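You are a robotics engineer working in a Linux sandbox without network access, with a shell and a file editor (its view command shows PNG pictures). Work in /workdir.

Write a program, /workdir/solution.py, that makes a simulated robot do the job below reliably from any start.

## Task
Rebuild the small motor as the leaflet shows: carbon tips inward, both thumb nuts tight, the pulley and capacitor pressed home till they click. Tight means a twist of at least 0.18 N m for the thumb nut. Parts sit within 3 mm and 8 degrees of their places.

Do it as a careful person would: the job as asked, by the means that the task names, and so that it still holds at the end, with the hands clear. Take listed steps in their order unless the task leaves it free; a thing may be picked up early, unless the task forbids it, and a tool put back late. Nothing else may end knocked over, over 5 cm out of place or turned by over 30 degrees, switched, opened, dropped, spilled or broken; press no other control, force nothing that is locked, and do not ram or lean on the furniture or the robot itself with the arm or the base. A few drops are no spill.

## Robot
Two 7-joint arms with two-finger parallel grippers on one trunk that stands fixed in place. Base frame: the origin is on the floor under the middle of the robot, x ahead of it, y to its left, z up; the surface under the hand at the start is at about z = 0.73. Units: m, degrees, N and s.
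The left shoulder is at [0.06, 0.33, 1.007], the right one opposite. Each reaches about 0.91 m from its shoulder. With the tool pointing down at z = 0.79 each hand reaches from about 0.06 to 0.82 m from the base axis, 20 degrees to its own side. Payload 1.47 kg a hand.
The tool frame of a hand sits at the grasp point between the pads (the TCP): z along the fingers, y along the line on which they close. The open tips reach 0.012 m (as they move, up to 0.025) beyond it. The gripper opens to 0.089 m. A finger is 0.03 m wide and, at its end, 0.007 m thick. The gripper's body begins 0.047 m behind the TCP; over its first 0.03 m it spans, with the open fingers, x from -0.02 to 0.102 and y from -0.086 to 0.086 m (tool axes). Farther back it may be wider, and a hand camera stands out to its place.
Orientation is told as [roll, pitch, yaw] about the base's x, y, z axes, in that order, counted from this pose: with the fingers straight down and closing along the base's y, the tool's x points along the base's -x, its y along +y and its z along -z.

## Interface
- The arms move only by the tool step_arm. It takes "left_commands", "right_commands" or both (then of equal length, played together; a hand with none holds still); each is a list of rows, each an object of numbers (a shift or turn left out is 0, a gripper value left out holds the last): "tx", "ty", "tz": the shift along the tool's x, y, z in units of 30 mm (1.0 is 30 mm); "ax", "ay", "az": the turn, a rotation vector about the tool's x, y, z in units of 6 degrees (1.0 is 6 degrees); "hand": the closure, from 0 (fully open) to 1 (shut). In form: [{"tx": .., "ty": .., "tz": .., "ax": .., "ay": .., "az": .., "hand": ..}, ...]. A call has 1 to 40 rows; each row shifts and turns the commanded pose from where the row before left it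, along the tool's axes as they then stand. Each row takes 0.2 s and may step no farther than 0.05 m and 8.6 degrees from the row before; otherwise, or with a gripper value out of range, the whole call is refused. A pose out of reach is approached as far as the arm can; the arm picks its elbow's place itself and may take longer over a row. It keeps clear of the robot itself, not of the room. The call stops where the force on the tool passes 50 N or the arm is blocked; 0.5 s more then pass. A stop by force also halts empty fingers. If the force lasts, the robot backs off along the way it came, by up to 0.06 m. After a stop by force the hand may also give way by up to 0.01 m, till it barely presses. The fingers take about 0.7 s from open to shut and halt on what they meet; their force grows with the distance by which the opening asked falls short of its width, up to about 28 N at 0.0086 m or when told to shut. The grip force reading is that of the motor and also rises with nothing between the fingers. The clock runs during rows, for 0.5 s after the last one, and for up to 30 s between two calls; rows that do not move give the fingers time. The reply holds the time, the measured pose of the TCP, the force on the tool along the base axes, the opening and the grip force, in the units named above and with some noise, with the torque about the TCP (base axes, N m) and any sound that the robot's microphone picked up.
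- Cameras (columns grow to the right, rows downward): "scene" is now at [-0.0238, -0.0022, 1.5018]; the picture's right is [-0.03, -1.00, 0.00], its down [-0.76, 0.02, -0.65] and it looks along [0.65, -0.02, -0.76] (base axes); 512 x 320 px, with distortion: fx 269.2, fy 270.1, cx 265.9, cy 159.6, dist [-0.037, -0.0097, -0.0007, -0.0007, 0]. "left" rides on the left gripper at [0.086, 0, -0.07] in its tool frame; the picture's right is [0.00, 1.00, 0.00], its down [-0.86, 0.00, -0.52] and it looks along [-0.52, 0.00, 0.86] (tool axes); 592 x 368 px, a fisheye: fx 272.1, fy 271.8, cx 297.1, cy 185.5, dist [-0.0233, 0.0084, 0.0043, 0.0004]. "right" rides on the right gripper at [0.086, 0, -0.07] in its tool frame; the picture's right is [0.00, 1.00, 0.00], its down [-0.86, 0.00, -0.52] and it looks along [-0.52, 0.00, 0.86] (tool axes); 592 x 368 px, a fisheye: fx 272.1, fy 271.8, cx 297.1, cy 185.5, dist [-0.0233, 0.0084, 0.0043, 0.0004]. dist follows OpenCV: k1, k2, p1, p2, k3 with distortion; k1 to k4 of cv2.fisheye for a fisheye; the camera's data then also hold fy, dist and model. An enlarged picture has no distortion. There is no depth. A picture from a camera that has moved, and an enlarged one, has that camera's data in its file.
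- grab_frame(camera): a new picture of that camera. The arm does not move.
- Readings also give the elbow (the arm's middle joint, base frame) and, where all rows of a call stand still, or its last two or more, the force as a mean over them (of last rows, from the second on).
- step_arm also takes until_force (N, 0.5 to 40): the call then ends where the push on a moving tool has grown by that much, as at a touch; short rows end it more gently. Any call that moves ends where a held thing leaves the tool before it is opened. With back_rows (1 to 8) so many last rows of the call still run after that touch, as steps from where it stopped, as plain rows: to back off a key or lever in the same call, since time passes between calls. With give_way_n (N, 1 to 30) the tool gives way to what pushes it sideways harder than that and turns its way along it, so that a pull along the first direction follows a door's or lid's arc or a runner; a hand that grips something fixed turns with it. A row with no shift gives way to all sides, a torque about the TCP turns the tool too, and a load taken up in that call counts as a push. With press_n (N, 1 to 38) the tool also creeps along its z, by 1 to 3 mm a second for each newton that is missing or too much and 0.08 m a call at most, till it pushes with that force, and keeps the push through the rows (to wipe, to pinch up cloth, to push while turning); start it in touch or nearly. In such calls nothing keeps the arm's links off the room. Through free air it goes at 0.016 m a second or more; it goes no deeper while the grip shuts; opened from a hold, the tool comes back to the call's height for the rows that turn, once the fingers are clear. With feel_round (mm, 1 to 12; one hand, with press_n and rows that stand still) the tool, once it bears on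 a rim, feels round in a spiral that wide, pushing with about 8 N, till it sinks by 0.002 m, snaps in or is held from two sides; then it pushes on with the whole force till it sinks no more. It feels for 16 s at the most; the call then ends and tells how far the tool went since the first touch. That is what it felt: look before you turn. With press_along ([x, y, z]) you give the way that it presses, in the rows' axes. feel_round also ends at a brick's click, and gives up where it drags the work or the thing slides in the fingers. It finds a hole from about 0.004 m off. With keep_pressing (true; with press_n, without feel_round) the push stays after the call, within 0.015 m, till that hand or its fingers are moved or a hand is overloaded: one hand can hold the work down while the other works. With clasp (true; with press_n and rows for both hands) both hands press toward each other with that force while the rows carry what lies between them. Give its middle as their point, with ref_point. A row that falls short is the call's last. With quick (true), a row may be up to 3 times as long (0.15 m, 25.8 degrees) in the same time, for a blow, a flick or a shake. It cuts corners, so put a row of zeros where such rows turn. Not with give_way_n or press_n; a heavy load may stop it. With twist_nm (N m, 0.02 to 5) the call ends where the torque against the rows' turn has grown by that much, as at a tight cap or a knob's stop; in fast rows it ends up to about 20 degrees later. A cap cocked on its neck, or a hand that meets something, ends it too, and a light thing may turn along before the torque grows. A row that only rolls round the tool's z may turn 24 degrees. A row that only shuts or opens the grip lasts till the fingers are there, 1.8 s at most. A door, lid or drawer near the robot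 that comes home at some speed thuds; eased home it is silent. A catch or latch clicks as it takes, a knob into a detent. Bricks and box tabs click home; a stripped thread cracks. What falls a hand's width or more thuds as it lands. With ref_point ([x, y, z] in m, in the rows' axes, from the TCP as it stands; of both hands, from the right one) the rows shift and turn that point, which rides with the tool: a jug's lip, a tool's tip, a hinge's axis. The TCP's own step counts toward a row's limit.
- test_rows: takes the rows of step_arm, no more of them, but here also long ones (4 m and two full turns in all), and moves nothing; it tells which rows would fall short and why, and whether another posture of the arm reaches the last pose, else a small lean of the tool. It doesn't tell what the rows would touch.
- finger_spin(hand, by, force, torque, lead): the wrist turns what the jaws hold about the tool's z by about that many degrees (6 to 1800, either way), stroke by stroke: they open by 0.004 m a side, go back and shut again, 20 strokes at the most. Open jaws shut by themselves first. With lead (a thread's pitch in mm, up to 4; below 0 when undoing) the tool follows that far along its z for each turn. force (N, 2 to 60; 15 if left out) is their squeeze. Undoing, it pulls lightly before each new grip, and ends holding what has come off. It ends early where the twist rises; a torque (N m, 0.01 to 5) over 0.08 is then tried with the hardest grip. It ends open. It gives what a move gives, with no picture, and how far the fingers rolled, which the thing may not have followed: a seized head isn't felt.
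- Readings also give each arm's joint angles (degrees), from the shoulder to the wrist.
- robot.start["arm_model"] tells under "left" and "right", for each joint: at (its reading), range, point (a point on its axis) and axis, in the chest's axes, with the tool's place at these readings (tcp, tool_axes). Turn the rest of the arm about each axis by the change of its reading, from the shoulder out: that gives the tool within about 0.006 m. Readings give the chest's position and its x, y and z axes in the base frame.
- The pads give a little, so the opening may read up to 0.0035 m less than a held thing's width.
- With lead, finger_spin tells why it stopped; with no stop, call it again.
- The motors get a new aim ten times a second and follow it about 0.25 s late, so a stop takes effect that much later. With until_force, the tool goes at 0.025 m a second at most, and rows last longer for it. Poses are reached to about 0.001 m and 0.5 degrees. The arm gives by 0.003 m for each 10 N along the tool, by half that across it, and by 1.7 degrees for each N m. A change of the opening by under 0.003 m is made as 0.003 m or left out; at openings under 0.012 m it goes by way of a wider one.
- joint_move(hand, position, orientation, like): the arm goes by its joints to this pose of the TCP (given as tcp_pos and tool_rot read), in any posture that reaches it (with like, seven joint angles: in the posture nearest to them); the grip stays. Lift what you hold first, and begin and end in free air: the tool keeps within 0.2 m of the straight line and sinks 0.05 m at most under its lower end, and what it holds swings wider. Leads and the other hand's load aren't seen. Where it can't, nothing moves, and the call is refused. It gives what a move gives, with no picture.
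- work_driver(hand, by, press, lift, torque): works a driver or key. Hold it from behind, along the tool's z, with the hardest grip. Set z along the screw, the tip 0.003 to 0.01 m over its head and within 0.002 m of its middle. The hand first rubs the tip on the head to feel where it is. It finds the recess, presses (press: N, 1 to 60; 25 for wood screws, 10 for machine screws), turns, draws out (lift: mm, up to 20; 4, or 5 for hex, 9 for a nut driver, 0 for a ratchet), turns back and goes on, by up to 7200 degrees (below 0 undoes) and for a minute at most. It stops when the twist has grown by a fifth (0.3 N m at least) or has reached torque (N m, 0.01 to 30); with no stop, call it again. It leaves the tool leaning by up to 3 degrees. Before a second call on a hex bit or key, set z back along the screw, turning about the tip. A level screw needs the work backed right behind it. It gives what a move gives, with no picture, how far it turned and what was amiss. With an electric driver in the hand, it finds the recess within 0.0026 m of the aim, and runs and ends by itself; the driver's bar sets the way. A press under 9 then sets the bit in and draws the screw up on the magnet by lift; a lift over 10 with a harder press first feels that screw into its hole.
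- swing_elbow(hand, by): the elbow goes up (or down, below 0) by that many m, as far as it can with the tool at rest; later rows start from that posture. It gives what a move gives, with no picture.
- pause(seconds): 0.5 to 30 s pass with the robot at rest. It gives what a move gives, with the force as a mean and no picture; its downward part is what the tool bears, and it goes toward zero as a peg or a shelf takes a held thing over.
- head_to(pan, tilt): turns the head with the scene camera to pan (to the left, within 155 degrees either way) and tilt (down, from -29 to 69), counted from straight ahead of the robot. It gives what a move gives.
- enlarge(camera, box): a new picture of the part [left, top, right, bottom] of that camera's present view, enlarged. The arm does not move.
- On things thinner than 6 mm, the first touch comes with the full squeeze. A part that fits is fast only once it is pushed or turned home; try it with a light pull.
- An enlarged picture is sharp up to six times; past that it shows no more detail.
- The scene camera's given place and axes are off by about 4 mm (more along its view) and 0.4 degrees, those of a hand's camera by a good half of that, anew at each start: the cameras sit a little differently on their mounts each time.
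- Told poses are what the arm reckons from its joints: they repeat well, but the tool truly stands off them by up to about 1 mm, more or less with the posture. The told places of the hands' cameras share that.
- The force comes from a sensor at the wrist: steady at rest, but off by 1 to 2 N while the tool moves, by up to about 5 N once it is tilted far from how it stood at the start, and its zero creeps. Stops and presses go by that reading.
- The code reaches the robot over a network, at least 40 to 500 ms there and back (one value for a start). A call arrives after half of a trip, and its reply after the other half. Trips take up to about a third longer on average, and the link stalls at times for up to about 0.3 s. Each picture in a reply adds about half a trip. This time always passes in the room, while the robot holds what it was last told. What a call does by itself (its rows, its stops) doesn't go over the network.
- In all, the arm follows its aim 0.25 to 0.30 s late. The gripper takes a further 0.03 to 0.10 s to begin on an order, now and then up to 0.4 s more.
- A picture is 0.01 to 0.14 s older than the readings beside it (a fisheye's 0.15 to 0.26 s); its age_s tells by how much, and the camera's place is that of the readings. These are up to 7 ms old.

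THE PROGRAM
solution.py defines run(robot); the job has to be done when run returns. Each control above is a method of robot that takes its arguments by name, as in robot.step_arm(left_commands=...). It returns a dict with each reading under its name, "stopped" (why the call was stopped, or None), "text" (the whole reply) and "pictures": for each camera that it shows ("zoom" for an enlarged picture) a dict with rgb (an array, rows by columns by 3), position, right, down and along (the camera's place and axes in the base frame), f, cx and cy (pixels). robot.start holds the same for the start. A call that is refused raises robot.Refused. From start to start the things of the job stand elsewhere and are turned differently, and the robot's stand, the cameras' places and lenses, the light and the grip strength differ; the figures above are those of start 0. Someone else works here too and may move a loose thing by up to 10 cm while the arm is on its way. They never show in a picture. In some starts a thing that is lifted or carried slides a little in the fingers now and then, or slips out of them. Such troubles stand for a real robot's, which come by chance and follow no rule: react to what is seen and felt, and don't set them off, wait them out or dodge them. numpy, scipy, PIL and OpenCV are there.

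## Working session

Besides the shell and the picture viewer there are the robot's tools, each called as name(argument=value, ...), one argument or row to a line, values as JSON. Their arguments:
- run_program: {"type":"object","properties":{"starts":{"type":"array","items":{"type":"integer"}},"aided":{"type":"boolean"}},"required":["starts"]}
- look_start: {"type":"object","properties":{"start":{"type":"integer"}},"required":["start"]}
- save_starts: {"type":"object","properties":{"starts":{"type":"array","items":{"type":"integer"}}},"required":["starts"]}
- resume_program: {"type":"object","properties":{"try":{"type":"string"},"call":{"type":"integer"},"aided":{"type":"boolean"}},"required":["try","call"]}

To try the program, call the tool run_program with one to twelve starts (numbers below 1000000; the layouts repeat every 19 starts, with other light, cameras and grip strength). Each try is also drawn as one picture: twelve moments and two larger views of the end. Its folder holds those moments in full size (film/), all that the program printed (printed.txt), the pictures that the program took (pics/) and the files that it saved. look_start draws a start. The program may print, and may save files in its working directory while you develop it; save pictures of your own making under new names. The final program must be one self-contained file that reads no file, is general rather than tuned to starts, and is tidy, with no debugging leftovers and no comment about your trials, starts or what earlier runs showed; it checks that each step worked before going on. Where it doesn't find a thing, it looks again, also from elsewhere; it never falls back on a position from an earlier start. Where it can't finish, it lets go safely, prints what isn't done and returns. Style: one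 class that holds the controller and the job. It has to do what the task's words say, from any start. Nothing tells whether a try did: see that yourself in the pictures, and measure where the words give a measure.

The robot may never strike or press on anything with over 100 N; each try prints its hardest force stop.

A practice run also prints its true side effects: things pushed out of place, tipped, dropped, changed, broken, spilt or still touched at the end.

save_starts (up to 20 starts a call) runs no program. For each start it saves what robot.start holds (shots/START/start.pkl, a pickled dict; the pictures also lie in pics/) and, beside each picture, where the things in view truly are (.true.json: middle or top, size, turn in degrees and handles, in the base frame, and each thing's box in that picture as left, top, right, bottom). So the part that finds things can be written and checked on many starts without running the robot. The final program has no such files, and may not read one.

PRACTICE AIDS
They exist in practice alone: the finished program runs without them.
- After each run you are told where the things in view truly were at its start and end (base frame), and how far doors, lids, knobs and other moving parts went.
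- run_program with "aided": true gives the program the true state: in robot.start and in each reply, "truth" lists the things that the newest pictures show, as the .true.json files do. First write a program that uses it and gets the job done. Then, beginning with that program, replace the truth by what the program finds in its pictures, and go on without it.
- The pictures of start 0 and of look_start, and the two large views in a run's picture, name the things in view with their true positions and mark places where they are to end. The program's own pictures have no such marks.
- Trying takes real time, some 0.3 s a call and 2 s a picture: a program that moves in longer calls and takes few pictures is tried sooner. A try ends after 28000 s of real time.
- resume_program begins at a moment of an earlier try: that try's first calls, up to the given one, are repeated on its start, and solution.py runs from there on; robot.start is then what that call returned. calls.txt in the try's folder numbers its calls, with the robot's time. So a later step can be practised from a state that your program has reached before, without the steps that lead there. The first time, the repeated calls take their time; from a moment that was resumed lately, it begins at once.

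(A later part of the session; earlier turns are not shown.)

```bash
cd /workdir/dev && cat e_find.py
```

```text
# ---------------------------------------------------------------- finding things

def paint_map(view, paint):
    """For each pixel, how surely it shows this paint and not the table or a board."""
    if paint not in view.cache:
        if "tones" not in view.cache:
            view.cache["tones"] = (tones(blurred(view, 0.7)) - view.tint).astype(np.float32)
        likeness = {name: np.exp(-0.5 * np.sum(((view.cache["tones"] - COLOURS[name][0]) / COLOURS[name][1]) ** 2, -1))
                    for name in {paint, "green", "wood"}}
        view.cache[paint] = (likeness[paint] / (sum(likeness.values()) + 0.1)).astype(np.float32)
    return view.cache[paint]


def edge_field(view, sigma):
    """The direction of the edges near each pixel, as a vector at twice their angle."""
    image = blurred(view, 0.7)
    gx, gy = (cv2.Sobel(image, cv2.CV_32F, *order) / 8 / (norm(image)[..., None] + 60) for order in ((1, 0), (0, 1)))
    field = np.dstack([np.sum(gx * gx - gy * gy, 2), np.sum(2 * gx * gy, 2), np.sum(gx * gx + gy * gy, 2)])
    field = cv2.GaussianBlur(field / np.sqrt(field[..., 2:] + 1e-5), (0, 0), sigma)
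    return field[..., :2] / (field[..., 2:] + 0.015)


def thinned(values, most):
    return values[np.linspace(0, len(values) - 1, most).astype(int)] if len(values) > most else values


def seen_spots(shape, T, view):
    """Pixels and paints of the shape's surface as the view should show it, each paint weighed by its area."""
    eye = carry(inverse(T), view.T[:3, 3])
    facing = np.sum(unit(eye - shape.spots) * shape.spot_normals, 1)
    chosen = thinned(np.flatnonzero(facing > 0.2), 120)
    chosen = chosen[~hidden(shape.spots[chosen], eye, shape.planes)]
    world = carry(T, shape.spots[chosen])
    pixels, paints = project(view, world)[0], shape.paints[chosen]
    shown = in_frame(view, pixels, 0) & ~hidden(world, view.T[:3, 3], view.blockers)
    weights = facing[chosen][shown] / np.sqrt(np.bincount(paints[shown], facing[chosen][shown])[paints[shown]])
    return pixels[shown], paints[shown], weights / max(weights.sum(), 1e-6)


def colour_match(shape, T, view):
    pixels, paints, weights = seen_spots(shape, T, view)
    columns, rows = np.round(pixels).astype(int).T
    return float(sum(paint_map(view, PAINTS[k])[rows, columns] @ (weights * (paints == k)) for k in set(paints)))


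def spill(shape, T, view):
    """How much the shape's telling paint goes on beyond its outline, as it wouldn't round the real thing."""
    pixels, depth = project(view, carry(T, thinned(shape.skin, 300)))
    mask = np.zeros(view.rgb.shape[:2], np.uint8)
    cv2.fillConvexPoly(mask, cv2.convexHull(np.round(pixels).astype(np.int32)), 1)
    away = cv2.distanceTransform(1 - mask, cv2.DIST_L2, 3) * depth.mean() / view.f
    ring = np.argwhere((away > 2) & (away < 5))
    if not len(ring):
        return 0.0
    ring = thinned(ring, 150)
    shown = ~hidden(view.T[:3, 3] + ray(view, ring[:, ::-1]) * (depth.max() + 60), view.T[:3, 3], view.blockers)
    return float(np.mean(paint_map(view, shape.mark)[tuple(ring.T)] * shown))


def attitudes(shape):
    """The rotations in which the shape may rest on a level top."""
    return [turn(Z, yaw) @ R for R, period in shape.rests for yaw in np.arange(0, max(period, 1), 7.5)]


def tipped(R, yaws=(-12, 0, 12)):
    """R and the rotations near it in which a part leans on an edge, a peg or another part."""
    return [R] + [turn(turn(Z, way) @ X, tilt) @ turn(Z, yaw) @ R for tilt in (13, 28) for way in range(0, 360, 45) for yaw in yaws]


def grain_for(shape):
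    return float(max(np.clip(shape.radius / 22, 0.7, 1.8), shape.radius / 45))


def match_templates(shape, view, point, level, spread, rotations, keep=3):
    """The poses within spread of the point, resting at this level, whose outlines and colours suit the view best."""
    grain = grain_for(shape)
    crop = cropped(view, point, 1.25 * shape.radius + spread + 4, grain)
    size, reach = len(crop.rgb), int(spread / grain)
    field = edge_field(crop, 1.1).reshape(-1, 2)
    field = field[:, 0] + 1j * field[:, 1]
    steps = np.array(list(itertools.product(range(-reach, reach + 1), repeat=2)))
    steps = steps[norm(steps) <= reach + 0.5]
    index = lambda pixels: np.clip(np.round(pixels).astype(int) @ (1, size) + (steps @ (1, size))[:, None], 0, size * size - 1)
    middle, found = np.full(2, (size - 1) / 2), []
    for R in rotations:
        height = level - np.min((shape.skin - shape.middle) @ R[2])
        T = pose(on_level(crop, middle, height) - R @ shape.middle, R)
        points, tangents, shown = seen_edges(shape, T, crop, 260)
        if shown.sum() < 10:
            continue
        world = carry(T, points[shown])
        normals = image_normals(crop, world, tangents[shown] @ R.T)[0] @ (1, 1j)
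        scores = (field[index(project(crop, world)[0])] @ np.conj(normals ** 2).astype(np.complex64)).real / (len(world) + 8)
        pixels, paints, weights = seen_spots(shape, T, crop)
        for k in set(paints):
            scores += 0.6 * paint_map(crop, PAINTS[k]).ravel()[index(pixels[paints == k])] @ weights[paints == k]
        best = scores.argmax()
        found.append((scores[best], pose(on_level(crop, middle + steps[best], height) - R @ shape.middle, R)))
    chosen = []
    for _, T in sorted(found, key=lambda entry: -entry[0]):
        if len(chosen) < keep and all(norm(difference(T, other)[3:]) > 0.3 for other in chosen):
            chosen.append(T)
    return chosen


def blobs(shape, view, level):
    """Where the shape's telling paint stands out in the view: points at this level, the strongest first."""
    scale = view.f / norm(on_level(view, view.centre, level) - view.T[:3, 3])
    paint = paint_map(view, shape.mark)
    sigma = max(1.0, 0.4 * min(shape.radius, 35) * scale)
    gathered = cv2.GaussianBlur(paint, (0, 0), sigma) - cv2.GaussianBlur(paint, (0, 0), 2.5 * sigma)
    rows, columns = np.nonzero((gathered == ndimage.maximum_filter(gathered, int(3 * sigma) | 1)) & (gathered > 0.08))
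    return on_level(view, np.c_[columns, rows][np.argsort(-gathered[rows, columns])], level)


def judge(shape, T, view):
    """How well the view bears out this pose: about 1 for a clear match, under 0.7 for none."""
    crop = cropped(view, carry(T, shape.middle), 1.25 * shape.radius + 6, 0.7 * grain_for(shape))
    points, tangents, shown = seen_edges(shape, T, crop)
    world = carry(T, points[shown])
    inside = in_frame(view, project(view, world)[0])
    if inside.sum() < 10:
        return 0.0
    normals = image_normals(crop, world, tangents[shown] @ T[:3, :3].T)[0] @ (1, 1j)
    field = sample(edge_field(crop, 0.9), project(crop, world)[0][:, None])[:, 0] @ (1, 1j)
    edges = np.sum((field * np.conj(normals ** 2)).real * inside) / (len(world) + 8)
    return float(edges + 0.6 * colour_match(shape, T, crop) - (0.6 * spill(shape, T, crop) if shape.mark else 0))


def settle(shape, T, view, prior):
    """A matched template drawn onto the picture's edges, and its score."""
    grain = grain_for(shape)
    crop = cropped(view, carry(T, shape.middle), 1.25 * shape.radius + 10, 0.5 * grain)
    T = fit_pose(shape, T, [crop], (2.5 * grain, 1.5 * grain, grain), prior).T
    return judge(shape, T, view), T


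def table_outline(view, level):
    """The corners of the table top, which shows as the largest field of green and wood."""
    mask = (paint_map(view, "green") + paint_map(view, "wood") > 0.6).astype(np.uint8)
    _, labels, stats, _ = cv2.connectedComponentsWithStats(cv2.morphologyEx(mask, cv2.MORPH_OPEN, np.ones((3, 3))))
    green = np.bincount(labels.ravel(), (paint_map(view, "green") > 0.6).ravel())
    pixels = np.argwhere(np.isin(labels, 1 + np.flatnonzero(green[1:] > 0.1 * green[1:].max())))[:, ::-1]
    return cv2.boxPoints(cv2.minAreaRect(on_level(view, pixels, level)[:, :2].astype(np.float32)))


def find_fixtures(view, level):
    """The poses of the two boards, the base between them and the leaflet behind it; None where one doesn't show."""
    mask = cv2.morphologyEx((paint_map(view, "wood") > 0.5).astype(np.uint8), cv2.MORPH_OPEN, np.ones((5, 5)))
    _, _, stats, middles = cv2.connectedComponentsWithStats(mask)
    table = table_outline(view, level)
    middles = [p for p in on_level(view, middles[1 + np.argsort(-stats[1:, 4])], level) if within(table, p) > 60][:2]
    if len(middles) < 2:
        return None
    left, right = sorted(middles, key=lambda p: -p[1])
    facing = [turn(Z, yaw) for yaw in np.arange(-135, -44, 3)]
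    searches = {"left board": (left, 60, facing), "right board": (right, 60, facing),
                "base": ((left + right) / 2 + 40 * Z, 130, [turn(Z, yaw) for yaw in range(0, 360, 6)]),
                "leaflet": ((left + right) / 2 + (320, 0, 130), 260, [R @ turn(Z, 90) @ turn(X, 90) for R in facing])}
    found = {}
    for name, (point, spread, rotations) in searches.items():
        starts = match_templates(SHAPES[name], view, point, level, spread, rotations, 2)
        found[name] = max((settle(SHAPES[name], T, view, belief((15, 15, 0.5), 0.1, 5)) for T in starts), key=lambda entry: entry[0])
    return found


def within(polygon, point):
    """How far inside the polygon the point lies, seen from above."""
    return cv2.pointPolygonTest(np.asarray(polygon, np.float32), (float(point[0]), float(point[1])), True)


def find_kind(shape, view, level_at, allowed):
    """Scores and poses of all that could be this part; level_at gives the height of the ground, allowed sifts places."""
    found, tried = [], []
    lift = min(shape.middle[2], 60 if shape.radius > 60 else 35)
    for seed in blobs(shape, view, level_at(on_level(view, view.centre, TABLE)) + lift):
        if len(tried) >= 14 or not allowed(seed) or any(norm(seed - other) < 0.5 * shape.radius for other in tried):
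            continue
        tried.append(seed)
        for T in match_templates(shape, view, seed, level_at(seed), 0.6 * shape.radius + 3, attitudes(shape), 2):
            score, T = settle(shape, T, view, belief((8, 8, 1), 6, 8))
            if allowed(carry(T, shape.middle)):
                found.append((score, T))
    return found


def same_place(shape, T, other_shape, other_T, eye):
    """Whether two finds are two readings of one thing: they lie in one another, or in one line of sight."""
    middle, other = carry(T, shape.middle), carry(other_T, other_shape.middle)
    if norm(middle - other) > shape.radius + other_shape.radius + 10:
        return False
    inside = depth_in(planes_at(other_T, other_shape.planes), carry(T, thinned(shape.skin, 100))).max(1) > -0.5
    aside = norm(np.cross(unit(middle - eye), other - middle))
    return inside.mean() > 0.35 or aside < 0.55 * min(shape.radius, other_shape.radius)


def sharp_fit(shape, T, view, prior, anchor=None, reaches=(2.0, 1.2, 0.7, 0.45)):
    """A pose fitted to a close view, with a score that counts colours and edges alike."""
    middle = carry(T, shape.middle)
    crop = cropped(view, middle, 1.25 * shape.radius + 8, max(shape.radius / 170, project(view, middle)[1] / view.f))
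    fit = fit_pose(shape, T, [crop], reaches, prior, anchor)
    fit.score = 0.6 * judge(shape, fit.T, view) + 0.6 * fit.support
    return fit


def explained(shape, T, view):
    """The length (mm) of the picture's edges that the shape accounts for in this pose."""
    grain = 0.35 * grain_for(shape)
    crop = cropped(view, carry(T, shape.middle), 1.25 * shape.radius + 4, grain)
    ridges = cv2.Canny(np.uint8(110 * np.log1p(np.clip(blurred(crop, 1.0), 0, 255) / 30)), 14, 28, L2gradient=True)
    points, tangents, shown = seen_edges(shape, T, crop)
    ends = project(crop, carry(T, points[shown, None] + tangents[shown, None] * [[-1.2], [1.2]]))[0]
    mask = cv2.polylines(np.zeros_like(ridges), np.round(ends).astype(np.int32), False, 1, 3)
    return grain * np.count_nonzero(ridges * mask)


def best_reading(shape, fits, view):
    """Of several fits to one thing, that which suits the view and leaves the least of it unexplained."""
    lengths = np.array([explained(shape, fit.T, view) for fit in fits])
    return fits[np.argmax([fit.score for fit in fits] + 0.8 * lengths / max(lengths.max(), 1))]


def locate(shape, view, point, level, spread):
    """The best fit of the shape within spread of the point in a close view; or None."""
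    starts = match_templates(shape, view, point, level, spread, attitudes(shape), 4)
    for T in list(starts):
        turned = any(period for R, period in shape.rests if angle_between(R[2], T[2, :3]) < 45)
        starts += match_templates(shape, view, carry(T, shape.middle), level, 5, tipped(T[:3, :3], (-12, 0, 12) if turned else (0,)), 2)
    settled = sorted((settle(shape, T, view, belief(6, 12)) for T in starts), key=lambda entry: -entry[0])
    fits = [sharp_fit(shape, T, view, belief(6, 12)) for _, T in settled[:4]]
    if not fits:
        return None
    T = best_reading(shape, fits, view).T
    for axis in (X, Y, Z):
        other_end = match_templates(shape, view, carry(T, shape.middle), carry(T, shape.skin)[:, 2].min(), 7, [T[:3, :3] @ turn(axis, 180)], 1)
        fits += [sharp_fit(shape, start, view, belief(6, 12)) for start in other_end]
    return best_reading(shape, fits, view)


def sight_spread(view, point, across, along):
    """The covariance of a point seen from the view; across is in mm, along a share of the distance."""
    sight = (point - view.T[:3, 3]) * along
    return np.outer(sight, sight) + across ** 2 * np.eye(3)


def trusted(shape, fit, view, along):
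    """The information of a fit about the shape's middle, less what small errors of the shape and the camera spoil."""
    lever = np.eye(6)
    lever[:3, 3:] = np.cross(np.eye(3), fit.T[:3, :3] @ shape.middle).T
    spread = lever @ np.linalg.inv(fit.information) @ lever.T + np.diag([0, 0, 0, 1, 1, 1]) * (0.2 / shape.radius) ** 2
    spread[:3, :3] += sight_spread(view, carry(fit.T, shape.middle), 0.1, along)
    return np.linalg.inv(spread)


def levelled(shape, T):
    """T set exactly as the shape rests on a level top, if it is that near to it."""
    ups = [R[2] for R, _ in shape.rests] + [Z, -Z]
    if any(period == ROUND for _, period in shape.rests):
        ups.append(unit(T[2, :3] * (1, 1, 0) + 1e-9))
    up = min(ups, key=lambda way: angle_between(way, T[2, :3]))
    if np.radians(angle_between(up, T[2, :3])) * shape.radius > 0.9:
        return T
    middle = carry(T, shape.middle)
    return pose(middle, aligning(T[:3, :3] @ up, Z)) @ pose(-middle) @ T
```

```bash
cd /workdir/dev && cat f_plan.py
```

```text
# ---------------------------------------------------------------- the gripper and what it must clear

WIDEST = 88.9
CAMERA = pose((86, 0, -70), np.array([[0, -0.856, -0.517], [1, 0, 0], [0, -0.517, 0.856]]))
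MARGINS = (1.5, 4, 9, 45)   # by how much the layers of a height map are widened


def fingertip(width):
    """How far the tips reach beyond the TCP at this opening."""
    return np.sqrt(55 ** 2 - (width / 2 - 9) ** 2) - 29.9


def gripper_boxes(width):
    """Boxes (x0, x1, y0, y1, z0, z1) round the fingers, their links, the body, the camera and the wrist."""
    y, tip = width / 2, fingertip(width)
    finger = [(-16, 16, y, y + 7, tip - 40, tip), (-10, 10, y, y + 13, tip - 40, tip - 8),
              (-14, 14, y + 2, y + 17.5, tip - 52, tip - 38), (-8, 8, y + 8, y + 33, tip - 68, tip - 48),
              (-9, 9, y + 24, min(y + 57, 93), -76, tip - 56), (-14, 14, min(14, y + 4), max(26, y + 17), -76, tip - 44)]
    body = [(-23, 29, -53, 53, -70, -46), (-30, 34, -53, 53, -95, -70), (-39, 39, -53, 53, -160, -95),
            (-58, -33, -18, 18, -122, -82), (74, 109, -15, 15, -101, -64), (30, 55, -7, 7, -128, -101), (55, 90, -7, 7, -118, -87),
            (-52, 52, -52, 52, -280, -160)]
    return np.array(finger + [(x0, x1, -y1, -y0, z0, z1) for x0, x1, y0, y1, z0, z1 in finger] + body)


@functools.cache
def gripper_points(width):
    """Points on those faces of the gripper that can look downward."""
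    boxes, points = gripper_boxes(width), []
    for box in boxes:
        step = 4.5 if box[5] > 0 else 8 if box[5] > -100 else 15
        axes = [np.linspace(a, b, int((b - a) / step + 0.99) + 1) for a, b in box.reshape(3, 2)]
        grid = np.array(list(itertools.product(*axes)))
        points.append(grid[(grid[:, 2] == box[5]) | (grid[:, 0] == box[0]) | (grid[:, 0] == box[1])])
    points = np.vstack(points)
    return points[box_depth(boxes, points) < 0.1].astype(np.float32)


def box_depth(boxes, points):
    """How deep each point lies in the boxes."""
    return np.minimum(points[:, None] - boxes[:, 0::2], boxes[:, 1::2] - points[:, None]).min(2).max(1)


def finger_planes(tool, width):
    boxes = gripper_boxes(width)[:13]
    return planes_at(tool, np.array([prism_planes(rectangle(*box[:4]), *box[4:]) for box in boxes]))


def height_map(things, middle, half, floor=TABLE, margins=MARGINS, cell=1.0):
    """The heights of the things, seen from above round the middle, in one layer for each margin."""
    size = int(2 * half / cell)
    origin = np.asarray(middle[:2]) - half
    heights = np.full((size, size), floor, np.float32)
    for thing in things:
        for planes, corners in zip(planes_at(thing.T, thing.shape.planes), thing.shape.corners):
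            spread = (carry(thing.T, corners)[:, :2] - origin) / cell
            (i0, j0), (i1, j1) = (np.clip(bound, 0, size).astype(int) for bound in (spread.min(0), spread.max(0) + 1))
            xs, ys = origin[0] + cell * (np.arange(i0, i1) + 0.5), origin[1] + cell * (np.arange(j0, j1) + 0.5)
            rising = np.where(np.abs(planes[:, 2]) < 1e-4, 1e-4, planes[:, 2])
            bounds = (planes[:, 3] - xs[:, None, None] * planes[:, 0] - ys[:, None] * planes[:, 1]) / rising
            top, bottom = bounds[..., rising > 0].min(2), bounds[..., rising < 0].max(2)
            heights[i0:i1, j0:j1] = np.maximum(heights[i0:i1, j0:j1], np.where(top > bottom, top, floor))
    layers = []
    for margin in margins:
        offsets = cell * np.arange(-int(margin / cell), int(margin / cell) + 1)
        round_off = np.hypot(offsets[:, None], offsets) <= (margin if margin < 20 else np.inf)
        layers.append(cv2.dilate(heights, round_off.astype(np.uint8)).ravel())
    return SimpleNamespace(origin=origin.astype(np.float32), size=size, cell=cell, layers=np.array(layers))


def height_at(ground, x, y, layers=0):
    i, j = (np.clip((u - start) / ground.cell, 0, ground.size - 1).astype(np.int32) for u, start in zip((x, y), ground.origin))
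    return np.take(ground.layers[layers], i * ground.size + j, -1)


def sunk(ground, tools, points, layers=0):
    """How far the tool would have to rise, at each of these poses, for its points to clear the ground."""
    depths = []
    for some in np.array_split(np.asarray(tools, np.float32), len(tools) // 100 + 1):
        x, y, z = some[:, :3, :3].transpose(1, 0, 2) @ points.T.astype(np.float32) + some[:, :3, 3].T[..., None]
        depths.append((height_at(ground, x, y, layers) - z).max(-1))
    return np.concatenate(depths, -1)


# ---------------------------------------------------------------- the arm's reach

LONGEST = 645               # from the shoulder to the wrist joint


def posture(shoulder, tools):
    """For tool poses: the wrist joint's place, its distance from the shoulder, and the roll of the last joint."""
    along = tools[..., :3, 2]
    flange = tools[..., :3, 3] - 247 * along
    outward = unit((flange - shoulder) * (1, 1, 0))
    ahead = unit(np.cross(np.cross(outward, Z), along))
    wrist = flange - 76 * ahead
    roll = np.arctan2(np.sum(np.cross(tools[..., :3, 0], ahead) * along, -1), np.sum(ahead * tools[..., :3, 0], -1))
    return wrist, norm(wrist - shoulder), np.degrees(roll)


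def tool_at(shoulder, position, along, roll):
    """The tool pose with this place, direction of the fingers and roll of the last joint."""
    outward = unit((position - 247 * along - shoulder) * (1, 1, 0))
    x = turn(along, -roll) @ unit(np.cross(np.cross(outward, Z), along))
    return pose(position, np.c_[x, np.cross(along, x), along])


def strain(shoulder, tools, rise=0.0):
    """How awkward these poses are for the arm, which must also get this much higher; infinite if out of reach."""
    wrist, stretch, roll = posture(shoulder, tools)
    stretch = np.maximum(stretch, norm(wrist + rise * Z - shoulder))
    cost = np.maximum(stretch - 590, 0) / 25 + np.maximum(300 - stretch, 0) / 25 + 0.8 * (roll / 150) ** 2
    return np.where((stretch < LONGEST) & (stretch > 220) & (np.abs(roll) < 158), cost, np.inf)


def within_reach(shoulder, tool):
    """The tool pose, drawn in towards the shoulder as far as need be."""
    inward = unit((shoulder - tool[:3, 3]) * (1, 1, 0))
    for _ in range(6):
        tool = shifted(tool, inward * max(posture(shoulder, tool)[1] - LONGEST, 0))
    return tool


def between(start, end, stride, swing=7.5):
    """Poses along the straight way from start to end, at most stride mm and swing degrees apart."""
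    step = difference(end, start)
    count = int(max(norm(step[:3]) / stride, np.degrees(norm(step[3:])) / swing) + 0.999) or 1
    return [nudged(start, step * (k + 1) / count) for k in range(count)]


def rows_through(poses, opening):
    """The rows of step_arm that lead from the first pose through the others."""
    steps = [inverse(a) @ b for a, b in itertools.pairwise(poses)]
    numbers = [(*step[:3, 3] / 30, *rotvec(step[:3, :3]) / 6, np.clip(1 - opening / WIDEST, 0, 1)) for step in steps]
    return [dict(zip(("tx", "ty", "tz", "ax", "ay", "az", "hand"), map(float, row))) for row in numbers]


# ---------------------------------------------------------------- grasps

def grip(closing, width, low, high, cost=0.0):
    """Two opposite faces, width apart; low and high are corners of the flat or line midway between them."""
    axes = [np.linspace(a, b, int(abs(b - a) / 1.5) + 1) for a, b in zip(low, high)]
    return SimpleNamespace(closing=np.array(closing, float), width=width, cost=cost, points=np.array(list(itertools.product(*axes))))


GRIPS = {
    "bearing": [grip(Y, 30, (0, 0, 0.5), (0, 0, 8.5))],
    "plate": [grip(X, 22, (0, s * 24, 0), (0, s * 45, 5)) for s in (1, -1)]
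             + [grip(Y, 22, (s * 24, 0, 0), (s * 49, 0, 5), 1.5) for s in (1, -1)],
    "holder": [grip(X, 12, (0, -11.5, 0.5), (0, 11.5, 14.5)), grip(Y, 30.2, (-3.5, 3.1, 7), (3.5, 3.1, 12), 1.0),
               grip(Z, 16.5, (-5, -11, 8.25), (5, -5, 8.25), 1.0)],
    "sleeve": [grip(Y, 14, (0, 0, 1), (0, 0, 29))],
    "stator": [grip(Y, 58, (-23, 0, 11), (23, 0, 35)), grip(Z, 24, (30, -8, 23), (46, 8, 23), 4.0)],
    "rotor": [grip(Y, 10, (0, 0, 94), (0, 0, 140)), grip(Y, 39, (0, 0, 51), (0, 0, 75))],
    "fan": [grip(Y, 54, (0, 0, 0), (0, 0, 10))],
    "bracket": [grip(Y, 44, (-12, 0, 0), (12, 0, 8))] + [grip(turn(Z, a) @ X, 39.8, (0, 0, 8), (0, 0, 13), 1.0) for a in range(0, 180, 30)],
    "washer": [grip(Y, 20, (0, 0, 0), (0, 0, 2))],
    "nut": [grip(Y, 25.6, (0, 0, 6), (0, 0, 15.5))],
    "capacitor": [grip(Y, 24, (0, 0, 1), (0, 0, 38.5))],
    "pulley": [grip(Y, 30, (0, 0, 5.5), (0, 0, 20))],
}
# After how many degrees about its axis a part is as good as before, and the height of those that are alike both ways up.
PERIODS = {"plate": 180, "holder": 360, "stator": 180, "bracket": 180}
REVERSIBLE = {"bearing": 9, "sleeve": 30, "stator": 46, "washer": 2}


def twins(kind, T, step=15):
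    """All poses in which the part is the same as at T; of a round one, the first has its y level."""
    if kind not in PERIODS and norm(T[:2, 2]) > 0.05:
        level = unit(np.cross(Z, T[:3, 2]))
        T = pose(T[:3, 3], np.c_[np.cross(level, T[:3, 2]), level, T[:3, 2]])
    ways = [T] + ([T @ pose(REVERSIBLE[kind] * Z, turn(Y, 180))] if kind in REVERSIBLE else [])
    return np.array([way @ pose(R=turn(Z, a)) for way in ways for a in range(0, 360, PERIODS.get(kind, step))])


@functools.cache
def grasps(kind):
    """All sound ways to hold the part: the tool's pose in the part's frame, the opening, and a cost."""
    found, skin = [], thinned(SHAPES[kind].skin, 600)
    for faces in GRIPS[kind]:
        tip, boxes = fingertip(faces.width), gripper_boxes(faces.width + 1.2)[[0, 2, 6, 8, 12]]
        middle, extent = faces.points.mean(0), norm(np.ptp(faces.points, axis=0))
        first = -Z if abs(faces.closing[2]) < 0.5 else X
        leans = range(-90, 91, 15) if kind in REVERSIBLE else range(-180, 180, 15)
        for side, lean in itertools.product((1, -1) if kind in PERIODS else (1,), leans):
            along = turn(faces.closing, lean) @ first
            R = np.c_[np.cross(side * faces.closing, along), side * faces.closing, along]
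            flat = (faces.points - middle) @ R
            offsets = (0, -10, 10) if lean % 90 == 0 or kind in PERIODS else (0, -6, 6, -9.5, 9.5, -13, 13)
            for offset, bite in itertools.product(offsets, (1.3, 2.4, 3.5, 4.5, 6, 7.5, 10, 14, 20, 28)):
                x, behind = flat[:, 0] + offset, flat[:, 2].min() + bite - flat[:, 2]
                inward = np.minimum(15.5 - np.abs(x), np.minimum(behind - 1, 38 - behind))
                held = inward > 0
                if inward.max() < (0.2 if kind == "washer" else 2.4) or bite > np.ptp(flat[:, 2]) + 5:
                    continue
                span = norm(np.ptp(flat[held], axis=0))
                T = pose(middle + R @ (-offset, 0, flat[:, 2].min() + bite - tip), R)
                if span < min(0.3 * extent, 6) or box_depth(boxes, carry(inverse(T), skin)).max() > 0:
                    continue
                weak = 3 * max(0, 1 - inward.max() / 6) + 2 * max(0, 2.4 - inward.max()) + 2.5 * max(0, 1 - span / min(extent, 22))
                found.append(SimpleNamespace(T=T, width=faces.width, cost=faces.cost + weak + 0.03 * abs(offset), centred=offset == 0))
    return found


def rate_poses(tools, width, slack, ground, own, drop=0.0):
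    """Costs of tool poses for taking or leaving a part, and how far above its place the part must be let go."""
    lean, roll = np.degrees(np.arcsin(np.clip(tools[:, 2, :2], -1, 1))).T
    cost = 0.7 * (lean / 45) ** 2 + 0.6 * np.maximum(-lean / 45, 0) + (roll / 20) ** 2
    cost[(tools[:, 2, 2] > -0.2) | (np.abs(roll) > 42)] = np.inf
    lift, live = np.zeros(len(tools)), np.isfinite(cost)
    tips = np.array([(x, y * width / 2, fingertip(width)) for x in (-16, 16) for y in (-1, 1)], np.float32)
    live[live] = sunk(ground, tools[live], tips) < drop - 0.6
    opened = gripper_points(round(width + 2 * slack))
    live[live] = sunk(own, tools[live], opened) < 0
    depths = np.maximum(*(sunk(ground, tools[live], points, slice(0, 3)) for points in (opened, gripper_points(round(width)))))
    lift[live] = np.maximum(depths[0] + 0.6, 0)
    tight = np.clip(depths[1:] - lift[live], 0, 3) / 3
    cost[live] += np.where(lift[live] <= drop, 0.3 * lift[live] + 1.6 * tight[0] + 0.5 * tight[1], np.inf)
    return np.where(live, cost, np.inf), lift


def rate_grasps(kind, T, holds, things, shoulders, slacks, drop, rise):
    """For each hand and each way to hold the part, the best tool pose with the part at T among the things.

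    The open pads pass the part by the first of the slacks that will do."""
    shape, alike = SHAPES[kind], twins(kind, T)
    middle = carry(T, shape.middle)
    ground = height_map(things, middle, 330)
    own = height_map([SimpleNamespace(shape=shape, T=T)], middle, shape.radius + 8, 0.0, (1.5,))
    tools = alike @ np.array([hold.T for hold in holds])[:, None]
    widths = np.array([hold.width for hold in holds])[:, None]
    strains = {}
    for name, shoulder in shoulders.items():
        x, y, z = np.moveaxis(posture(shoulder, tools)[0], -1, 0)
        strains[name] = np.where(height_at(ground, x, y, 3) < z - 60, strain(shoulder, tools, rise), np.inf)
    near = np.isfinite(np.min(list(strains.values()), 0))
    costs, (lifts, openings) = np.full(near.shape, np.inf), np.zeros((2, *near.shape))
    for width, (rank, slack) in itertools.product(np.unique(widths), enumerate(slacks)):
        chosen = near & (widths == width) & np.isinf(costs)
        costs[chosen], lifts[chosen] = rate_poses(tools[chosen], width, slack, ground, own, drop)
        costs[chosen] += 0.7 * rank
        openings[chosen] = min(width + 2 * slack, WIDEST)
    totals = {name: costs + strains[name] for name in shoulders}
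    return {name: [SimpleNamespace(cost=total[i, k], tool=tools[i, k], part=alike[k], lift=lifts[i, k], hold=holds[i], hand=name,
                                   opening=openings[i, k])
                   for i, k in enumerate(total.argmin(1))] for name, total in totals.items()}


def pair_up(takes, leaves):
    """Costs, takings and leavings with the same hand and hold, the best first."""
    pairs = [(a.cost + b.cost + a.hold.cost, a, b) for name in takes for a, b in zip(takes[name], leaves[name])]
    return sorted((pair for pair in pairs if pair[0] < np.inf), key=lambda pair: pair[0])
```

```bash
cd /workdir/dev && cat g_job.py
```

```text
# ---------------------------------------------------------------- the job

SAFE = TABLE + 172          # the hand and its load travel above this height
GATE = 4                    # how far above its first contact a part begins to go slowly
SHAFT_TOP = 142.0


def step(kind, at, gates, drop=0.0, yaw=0):
    """A part's place on the base, the heights at which it meets something on its way down, and how far it may fall."""
    return SimpleNamespace(kind=kind, local=pose(at, turn(Z, yaw)), gates=gates, drop=drop)


LEAFLET = [
    step("bearing", (0, 0, 0), (4,), 3.2),
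    step("plate", (0, 0, 16), (STUD_TOP,), 3),
    step("holder", (0, 30.3, 21), (25,), yaw=180),
    step("holder", (0, -30.3, 21), (25,)),
    *(step("sleeve", (*stud, 21), (STUD_TOP,), 6) for stud in STUDS),
    step("stator", (0, 0, 40), (STUD_TOP - 11,), 3),
    step("rotor", (0, 0, 1), (25, 16, 9)),
    *(step("sleeve", (*stud, 75), (STUD_TOP,), 6) for stud in STUDS),
    step("fan", (0, 0, 90), (SHAFT_TOP,), 3),
    step("bracket", (0, 0, 105), (STUD_TOP,), 3),
    *(step("washer", (*stud, 113), (STUD_TOP,), 6) for stud in STUDS),
    step("bearing", (0, 0, 110), (SHAFT_TOP, 118), 7),
    *(step("nut", (*stud, 115), (STUD_TOP,)) for stud in STUDS),
    step("capacitor", (*CLIP, 0), (6,)),
    step("pulley", (0, 0, 126), (SHAFT_TOP,)),
]
KINDS = [place.kind for place in LEAFLET]


def thing(kind, T, score=1.0):
    return SimpleNamespace(kind=kind, shape=SHAPES[kind], T=T, score=score, information=belief(8, 15))


def middle_of(item):
    return carry(item.T, item.shape.middle)


def solids_of(things):
    return np.concatenate([np.zeros((0, 18, 4))] + [planes_at(item.T, item.shape.planes) for item in things])


class MotorBuilder:
    """Finds the parts with the cameras and puts the motor together; a RuntimeError stands for a setback."""

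    def __init__(self, robot):
        self.robot = robot
        self.lenses = {name: {key: value for key, value in picture.items() if key != "rgb"}
                       for name, picture in robot.start["pictures"].items()}
        chest = 1000 * np.array(robot.start["chest position"])
        self.arms = {name: SimpleNamespace(name=name, side=side, shoulder=chest + (60, 330 * side, 0), mount=np.eye(4),
                                           opening=WIDEST, load=None, parked=False)
                     for name, side in (("left", 1), ("right", -1))}
        self.read(robot.start)
        for arm in self.arms.values():
            arm.aim = arm.tool
        self.head_mount = np.eye(4)
        self.fixtures, self.loose, self.built = {}, [], []

    @property
    def base(self):
        return self.fixtures["base"]

    def things(self, but=None):
        return [item for item in (*self.fixtures.values(), *self.loose, *self.built) if item is not but]

    # ------------------------------------------------------------ moving

    def read(self, reply):
        for name, arm in self.arms.items():
            if name + "_tcp_pos" in reply:
                R = Rotation.from_euler("xyz", reply[name + "_tool_rot"], degrees=True).as_matrix() @ FINGERS_DOWN
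                arm.tool = pose(1000 * np.array(reply[name + "_tcp_pos"]), R)
                arm.force, arm.torque = np.array(reply[name + "_force"]), np.array(reply[name + "_torque"])
                arm.width, arm.roll = 1000 * reply[name + "_grip_width"], arm.side * reply[name + "_joint angles"][6]

    def call(self, control, **arguments):
        reply = getattr(self.robot, control)(**arguments)
        self.read(reply)
        return reply

    def drive(self, arm, poses, **options):
        """Take the tool through the poses, one a row; gives the last reply."""
        arm.parked = False
        for first in range(0, len(poses), 40):
            some = poses[first:first + 40]
            reply = self.call("step_arm", **{arm.name + "_commands": rows_through([arm.aim] + some, arm.opening)}, **options)
            if reply["stopped"] or "out of reach" in reply["text"]:
                arm.aim = arm.tool
                break
            arm.aim = some[-1]
        return reply

    def glide(self, arm, goal, stride=40, still=0):
        """Go straight to the goal, through free air."""
        self.follow(arm, between(arm.aim, goal, stride), still)

    def follow(self, arm, poses, still):
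        """Pass through the poses in free air; after still rows, learn from where the tool comes to rest."""
        if self.drive(arm, poses + poses[-1:] * still)["stopped"] or arm.aim is arm.tool:
            raise RuntimeError(f"the {arm.name} hand does not get where it should")
        if still:
            arm.aim = nudged(arm.aim, 0.6 * difference(arm.tool, arm.aim))

    def grip(self, arm, opening):
        arm.opening = float(np.clip(opening, 0, WIDEST))
        self.drive(arm, [arm.aim])

    def raised(self, arm, tools):
        """These poses, each as much higher as the hand, its load and the wrist need to travel safely."""
        skyline = height_map(self.things(), (600, 0), 800, SAFE, (15, 60), 5.0)
        points = gripper_points(round(arm.opening))
        if arm.load:
            points = np.vstack([points, carry(arm.load.grip, arm.load.shape.skin)])
        x, y, z = posture(arm.shoulder, tools)[0].T
        rises = np.maximum(sunk(skyline, tools, points), height_at(skyline, x, y, 1) + 50 - z)
        return [shifted(tool, max(rise, 0) * Z) for tool, rise in zip(tools, rises)]

    def travel(self, arm, goal, still=2):
        """Go straight up, across above everything, and straight down to the goal."""
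        for other in self.arms.values():
            if other is not arm and not other.parked and self.fixtures:
                self.park(other)
        start = arm.aim
        if norm(difference(goal, start)[:2]) < 3 and norm(difference(goal, start)[3:]) < 0.05:
            return self.glide(arm, goal, still=still)
        first, last = (posture(arm.shoulder, tool)[2] for tool in (start, goal))
        first += 360 * round((arm.roll - first) / 360)
        count = int(max(norm(goal[:3, 3] - start[:3, 3]) / 40, (abs(last - first) + angle_between(start[:3, 2], goal[:3, 2])) / 7)) + 1
        blends = [(1 - s) * start + s * goal for s in np.linspace(0, 1, count + 1)]
        way = [tool_at(arm.shoulder, T[:3, 3], unit(T[:3, 2]), roll) for T, roll in zip(blends, np.linspace(first, last, count + 1))]
        way = self.raised(arm, np.array(way))
        heights = np.array([T[2, 3] for T in way])
        arch = np.minimum(np.maximum.accumulate(heights), np.maximum.accumulate(heights[::-1])[::-1])
        way = [shifted(T, rise * Z) for T, rise in zip(way, arch - heights)]
        poses = [start]
        for corner in (*way, goal):
            for T in between(poses[-1], corner, 45, 8.3):
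                poses += between(poses[-1], within_reach(arm.shoulder, T), 48, 8.4)
        self.follow(arm, poses[1:], still)

    def park(self, arm):
        """Bring the hand to its own side, out of the other's way and out of the head's view."""
        parked = [other.parked for other in self.arms.values()]
        for other in self.arms.values():
            other.parked = True
        try:
            self.travel(arm, tool_at(arm.shoulder, np.array([330.0, 580 * arm.side, 1010]), -Z, 0), still=0)
        finally:
            for other, state in zip(self.arms.values(), parked):
                other.parked = state
        arm.parked = True

    # ------------------------------------------------------------ looking

    def zoom(self, camera, box, mount):
        return read_view(self.call("enlarge", camera=camera, box=[int(side) for side in box])["pictures"]["zoom"], mount)

    def look(self, arm, points):
        """A sharp view of these points from the hand's camera."""
        pixels = np.array([raw_pixel(self.lenses[arm.name], arm.tool @ CAMERA, point) for point in points])
        pixels = np.clip(pixels, 0, (592, 368))
        size = min(max(np.ptp(pixels, axis=0).max() + 16, 100), 368)
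        corner = np.clip((pixels.min(0) + pixels.max(0) - size) / 2, 0, (592 - size, 368 - size))
        view = self.zoom(arm.name, [*corner, *(corner + size)], arm.mount)
        view.fingers = finger_planes(arm.tool, arm.width)
        return view

    def seeing(self, view, item, *more):
        """The view, aware of what stands between the camera and this thing."""
        near = [other for other in (*self.things(item), *more) if other is not item and "board" not in other.kind
                and norm(middle_of(other) - middle_of(item)) < other.shape.radius + item.shape.radius + 100]
        return SimpleNamespace(**{**vars(view), "blockers": np.concatenate([view.fingers, solids_of(near)])})

    def viewpoint(self, arm, point, yaw, lean, aside=0.0):
        """A safe pose from which the camera faces the point, or looks past it; the yaw counts from the arm's direction."""
        R = tool_frame(np.degrees(np.arctan2(*(point - arm.shoulder)[1::-1])) + 180 + yaw, lean)
        camera = pose(R=R) @ CAMERA
        tool = pose(point - camera[:3, 3] + aside * R[:, 1], R)
        rise = self.raised(arm, tool[None])[0][2, 3] - tool[2, 3]
        tool = shifted(tool, camera[:3, 2] * min(rise, 290) / camera[2, 2])
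        return self.raised(arm, within_reach(arm.shoulder, tool)[None])[0]

    def slanting_viewpoint(self, arm, part, yaw):
        """A pose near this yaw from which the part shows well, and on the slant."""
        middle, points = middle_of(part), carry(part.T, thinned(part.shape.skin, 60))
        others = solids_of([item for item in self.things(part) if not same_place(part.shape, part.T, item.shape, item.T, Z)])

        def drawbacks(choice):
            tool = self.viewpoint(arm, middle, choice[0], 31, choice[1])
            eye = carry(tool, CAMERA[:3, 3])
            crossing = max(0, -arm.side * tool[1, 3] - 150) / 50
            return (6 * hidden(points, eye, others, 1.0).mean() + abs(angle_between(eye - middle, Z) - 36) / 12 + crossing
                    + abs(choice[0] - yaw) / 120 + min(strain(arm.shoulder, shifted(tool, (arm.shoulder - middle) / 500)), 20) / 2)

        yaws = np.clip(yaw + np.array([0, -50, 50]), -110, 110)
        turned, aside = min(itertools.product(yaws, (-210, 210)), key=drawbacks)
        return self.viewpoint(arm, middle, turned, 31, aside)

    def find_fixtures(self):
        """Find the boards, the base and the leaflet from the head, turning it further if they don't show."""
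        for pan, tilt in ((0, 52), (0, 42), (20, 52), (-20, 52), (0, 62)):
            self.call("head_to", pan=pan, tilt=tilt)
            view = self.zoom("scene", (0, 0, 512, 320), self.head_mount)
            found = find_fixtures(view, TABLE)
            if found and min(score for score, _ in found.values()) > 0.5:
                self.fixtures = {name: thing(name, T) for name, (_, T) in found.items()}
                self.table, self.head = table_outline(view, TABLE), view
                return
        raise RuntimeError("the motor's base and the boards are not to be seen")

    def calibrate_hand(self, arm):
        """Learn how the hand's camera truly sits, and where the base is, from several views of the base."""
        base, sightings = self.base, []
        for yaw, lean in ((0, 31), (90, 20), (45, -5), (-45, 45), (-90, 10)):
            self.travel(arm, self.viewpoint(arm, carry(base.T, 40 * Z), yaw * arm.side, lean))
            view = self.look(arm, carry(base.T, base.shape.skin[::20] * (1.15 if sightings else 1.5)))
            view.blockers = view.fingers
            starts = match_templates(base.shape, view, middle_of(base), TABLE, 12 if sightings else 45,
                                     [turn(Z, a) @ base.T[:3, :3] for a in range(-6, 7, 2)], 1)
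            fit = sharp_fit(base.shape, starts[0], view, belief(8, 1.5, 3), reaches=(5, 3, 2, 1.2, 0.7))
            if fit.support > 0.4:
                sightings.append(("base", view, fit))
                base.T = pose((*fit.T[:2, 3], base.T[2, 3]), aligning(fit.T[:3, 2], Z) @ fit.T[:3, :3])
        if len(sightings) < 3:
            raise RuntimeError(f"the {arm.name} camera does not make out the base")
        arm.mount, poses = calibrate(sightings, {"base": (base.T, belief((10, 10, 0.7), 0.15, 3))})
        base.T = poses["base"]

    def survey(self):
        """Sharp views from the head that cover the table, with both hands out of the way."""
        for arm in self.arms.values():
            if not arm.parked:
                self.park(arm)
        corners = carry(self.base.T, list(itertools.product((-600, 600), (-235, 280), (0, 60))))
        pixels = np.array([raw_pixel(self.lenses["scene"], self.head.T, corner) for corner in corners])
        low, high = np.maximum(pixels.min(0), 0), np.minimum(pixels.max(0), (512, 320))
        size = np.array([176, 110])
        counts = np.ceil((high - low - 30) / (size - 30)).astype(int)
        corners = itertools.product(*(np.linspace(a, max(a, b), n) for a, b, n in zip(low, high - size, counts)))
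        return [self.zoom("scene", (*corner, *(corner + size)), self.head_mount) for corner in corners]

    def calibrate_head(self, views):
        """Learn how the head's camera truly sits from the base, whose place the hands have measured, and the boards."""
        found, sightings = find_fixtures(self.head, TABLE), []
        for name, view in itertools.product(("base", "left board", "right board"), views):
            T = found[name][1]
            if in_frame(view, project(view, T[:3, 3])[0], 50):
                sightings.append((name, view, sharp_fit(SHAPES[name], T, view, belief(15, 1.5, 3), reaches=(6, 4, 2.5, 1.5))))
        priors = {name: (self.fixtures[name].T, belief((30, 30, 0.3), 0.05, 5)) for name in ("left board", "right board")}
        self.head_mount, poses = calibrate([s for s in sightings if s[2].support > 0.3], {**priors, "base": (self.base.T, belief(0.4, 0.1))})
        for view in (*views, self.head):
            view.T = view.told @ self.head_mount
        self.table = table_outline(self.head, TABLE)
        self.fixtures["leaflet"].T = find_fixtures(self.head, TABLE)["leaflet"][1]
        for name in priors:
            self.fixtures[name].T = poses[name]

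    def level_at(self, point):
        """The height of the table or the board under the point."""
        for name in ("left board", "right board"):
            board = self.fixtures[name].T
            if (np.abs(carry(inverse(board), point)[:2]) < (130, 140)).all():
                return board[2, 3]
        return TABLE

    def find_parts(self, views, kinds):
        """Enter the parts of these kinds that are not yet built in, as the head's views show them."""
        eye, leaflet = views[0].T[:3, 3], solids_of([self.fixtures["leaflet"]])
        allowed = lambda point: within(self.table, point) > 10 and not hidden(np.array([point]), eye, leaflet, 3)[0]
        self.loose = [part for part in self.loose if part.kind not in kinds]
        found = [thing(kind, T, score) for kind in kinds for view in views
                 for score, T in find_kind(SHAPES[kind], view, self.level_at, allowed)]
        for part in sorted(found, key=lambda part: -part.score):
            known = self.loose + self.built
            wanted = sum(other.kind == part.kind for other in known) < KINDS.count(part.kind)
            if wanted and part.score > 0.5 and not any(same_place(part.shape, part.T, other.shape, other.T, eye) for other in known):
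                self.loose.append(part)

    def note(self, part, fit, view, afresh=False):
        """Take a fit into what is known of a loose part."""
        known = belief(8, 15) if afresh else loosened(part.information, np.linalg.inv(belief(0.4, 0.3)))
        T, part.information = merged(fit.T, trusted(part.shape, fit, view), fit.T if afresh else part.T, known)
        T = levelled(part.shape, T)
        lowest = min(carry(T, part.shape.skin), key=lambda point: point[2])
        part.T, part.score = shifted(T, max(self.level_at(lowest) - lowest[2], 0) * Z), fit.score

    def inspect(self, arm, part, yaw):
        """Look at a loose part from above, and measure it and its neighbours."""
        middle = middle_of(part)
        self.travel(arm, self.slanting_viewpoint(arm, part, yaw))
        half = part.shape.radius + 45
        view = self.look(arm, middle + at_height(circle_points(half, n=8), 0))
        fit = locate(part.shape, self.seeing(view, part), middle, self.level_at(middle), 16)
        if not fit or fit.score < 0.75:
            raise RuntimeError(f"the {part.kind} is not where it was")
        self.note(part, fit, view, afresh=True)

    # ------------------------------------------------------------ planning

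    def rate(self, part, T, holds, slacks=(4.5, 2.5, 10), drop=0.0, rise=40.0):
        shoulders = {name: arm.shoulder for name, arm in self.arms.items()}
        return rate_grasps(part.kind, T, holds, self.things(part), shoulders, slacks, drop, rise)

    def rate_place(self, part, place, holds):
        top = max(carry(item.T, item.shape.skin)[:, 2].max() for item in (self.base, *self.built))
        target = self.base.T @ place.local
        leaves = self.rate(part, target, holds, (2.2,), place.drop, top + 12 - target[2, 3])
        for leave in itertools.chain(*leaves.values()):
            leave.final = True
            if part.kind == "nut" and not (leave.hold.centred and leave.hold.T[2, 2] < -0.99):
                leave.cost = np.inf
        return leaves

    def plan(self, part, place, near=None):
        """The cost, taking and leaving that best bring the part on towards its place."""
        holds = grasps(part.kind)
        takes, leaves = self.rate(part, part.T, holds), self.rate_place(part, place, holds)
        if near is not None:
            for take in itertools.chain(*takes.values()):
                take.cost += 1.5 * (take.hand != near.hand or norm(difference(take.tool, near.tool)[3:]) > 0.15)
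        pairs = pair_up(takes, leaves)
        if not pairs and near is not None:
            raise RuntimeError(f"no way shows to take the {part.kind}")
        return pairs[0] if pairs else (20.0, self.plain_take(part), None)

    def plain_take(self, part):
        """The nearer hand, straight above the part."""
        arm = min(self.arms.values(), key=lambda arm: norm(arm.shoulder - middle_of(part)))
        return SimpleNamespace(hand=arm.name, tool=tool_at(arm.shoulder, middle_of(part), -Z, 0))

    # ------------------------------------------------------------ handling

    def pick(self, part, place):
        """Measure the part from two sides, take it and lift it; gives the arm and the planned leaving."""
        _, take, leave = self.plan(part, place)
        arm = self.arms[take.hand]
        self.inspect(arm, part, posture(arm.shoulder, take.tool)[2])
        for _ in range(3):
            _, take, leave = self.plan(part, place, take)
            arm = self.arms[take.hand]
            arm.opening = take.opening
            top = carry(part.T, part.shape.skin)[:, 2].max()
            hover = shifted(take.tool, max(35, top + 35 - take.tool[2, 3]) * Z)
            self.travel(arm, hover)
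            view = self.seeing(self.look(arm, carry(part.T, part.shape.skin[::7] * 1.3)), part)
            fit = sharp_fit(part.shape, part.T, view, belief(4, 8), reaches=(3.0, 2.0, 1.2, 0.7, 0.45))
            if fit.score < 0.7:
                raise RuntimeError(f"the {part.kind} has been moved")
            self.note(part, fit, view)
            _, take, leave = self.plan(part, place, take)
            if take.hand == arm.name and norm(difference(take.tool, arm.aim)[3:]) < 0.15:
                break
        arm.opening = take.opening
        self.glide(arm, shifted(take.tool, (arm.aim[2, 3] - take.tool[2, 3]) * Z))
        near = shifted(take.tool, 3 * Z)
        if self.drive(arm, between(arm.aim, near, 5) + between(near, take.tool, 1.5), until_force=6)["stopped"]:
            short = arm.tool[2, 3] - take.tool[2, 3]
            self.glide(arm, shifted(arm.tool, (40 if short > 2.5 else 1) * Z))
            if short > 2.5:
                raise RuntimeError(f"the fingers met something on their way to the {part.kind}")
        self.grip(arm, take.hold.width - 10)
        part.grip, part.hold = inverse(take.tool) @ part.T, take.hold
        leave.part = leave.tool @ part.grip
        part.grip = shifted(part.grip, (inverse(arm.tool) @ take.tool)[:3, 3] * (1, 0, 1))
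        if not -4 < arm.width - take.hold.width < 2:
            self.grip(arm, take.opening)
            self.glide(arm, shifted(arm.aim, 40 * Z))
            raise RuntimeError(f"the fingers did not close on the {part.kind}")
        self.loose = [other for other in self.loose if other is not part]
        arm.load = part
        return arm, leave

    def sight(self, arm):
        """One view of the held part and the motor, to measure how the part sits in the fingers and where the base is."""
        part, base = arm.load, self.base
        if arm.width < part.hold.width - 5:
            raise RuntimeError(f"the {part.kind} has slipped out of the fingers")
        part.T = arm.tool @ part.grip
        view = self.look(arm, np.vstack([carry(item.T, item.shape.skin[::15]) for item in (part, base)]))
        seen = self.seeing(view, part)
        fit = sharp_fit(part.shape, part.T, seen, belief_about(arm.tool, part.T, (3, 1, 3), (2, 6, 2)))
        if fit.support < 0.35:
            raise RuntimeError(f"the {part.kind} does not show in the fingers")
        known = belief_about(arm.tool, part.T, (0.6, 0.6, 0.6), (0.7, 1.5, 0.7))
        part.T = merged(fit.T, trusted(part.shape, fit, seen), part.T, known)[0]
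        part.grip = inverse(arm.tool) @ part.T
        self.register(view, part)

    def register(self, view, *held):
        """Measure the base, and with it the motor, in this view."""
        base = self.base
        level = pose(base.T[:3, 3], aligning(base.T[:3, 2], Z) @ base.T[:3, :3])
        fit = sharp_fit(base.shape, base.T, self.seeing(view, base, *held), belief((2, 2, 0.7), 0.15, 1), level)
        if fit.support < 0.3:
            raise RuntimeError("the base is not where it was")
        base.T = fit.T
        for item in self.built:
            item.T = base.T @ item.local

    def put(self, arm, leave, place):
        """Bring the held part over its place, line it up by sight, and lower it by feel."""
        part = arm.load
        local = inverse(self.base.T) @ leave.part
        top = max(carry(item.T, item.shape.skin)[:, 2].max() for item in (self.base, *self.built))
        above = shifted(leave.tool, (top + 10 - carry(leave.part, part.shape.skin)[:, 2].min()) * Z)
        self.travel(arm, shifted(above, -unit(above[:3, 0] * (1, 1, 0)) * 25))
        self.sight(arm)
        seat = self.base.T @ local @ inverse(part.grip)
        at = lambda height: shifted(seat, self.base.T[:3, 2] * (height - place.local[2, 3]))
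        self.glide(arm, shifted(seat, (arm.aim[2, 3] - seat[2, 3]) * Z))
        end = place.local[2, 3] + (leave.lift if leave.lift > 0.5 else -1.5)
        heights = [arm.aim[2, 3] - seat[2, 3] + place.local[2, 3]]
        while heights[-1] > end:
            slow = any(-5 < heights[-1] - gate < GATE + 4 for gate in (*place.gates, end))
            heights.append(max(heights[-1] - (1.2 if slow else 5), end))
        reply = self.drive(arm, [at(height) for height in heights[1:]], until_force=5)
        short = arm.tool[2, 3] - seat[2, 3]
        if reply["stopped"] and short > leave.lift + 3:
            raise RuntimeError(f"the {part.kind} does not go home")
        self.grip(arm, leave.opening)
        arm.load, part.local, part.T = None, local, self.base.T @ local
        self.built.append(part)
        self.glide(arm, within_reach(arm.shoulder, self.raised(arm, arm.aim[None])[0]), 25, still=2)
        view = self.look(arm, carry(self.base.T, self.base.shape.skin[::15]))
        self.register(view)
        fit = sharp_fit(part.shape, part.T, self.seeing(view, part), belief((1.5, 1.5, 4), 3))

    def prepare(self):
        for arm in self.arms.values():
            self.park(arm)
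        self.find_fixtures()
        for arm in self.arms.values():
            self.calibrate_hand(arm)
        views = self.survey()
        self.calibrate_head(views)
        self.find_parts(views, set(KINDS))

    def fit(self, place):
        parts = [part for part in self.loose if part.kind == place.kind]
        part = min(parts, key=lambda part: self.plan(part, place)[0] - 3 * part.score)
        arm, leave = self.pick(part, place)
        self.put(arm, leave, place)

    def run(self):
        self.prepare()
        for place in LEAFLET[len(self.built):]:
            self.fit(place)


def run(robot):
    MotorBuilder(robot).run()
```

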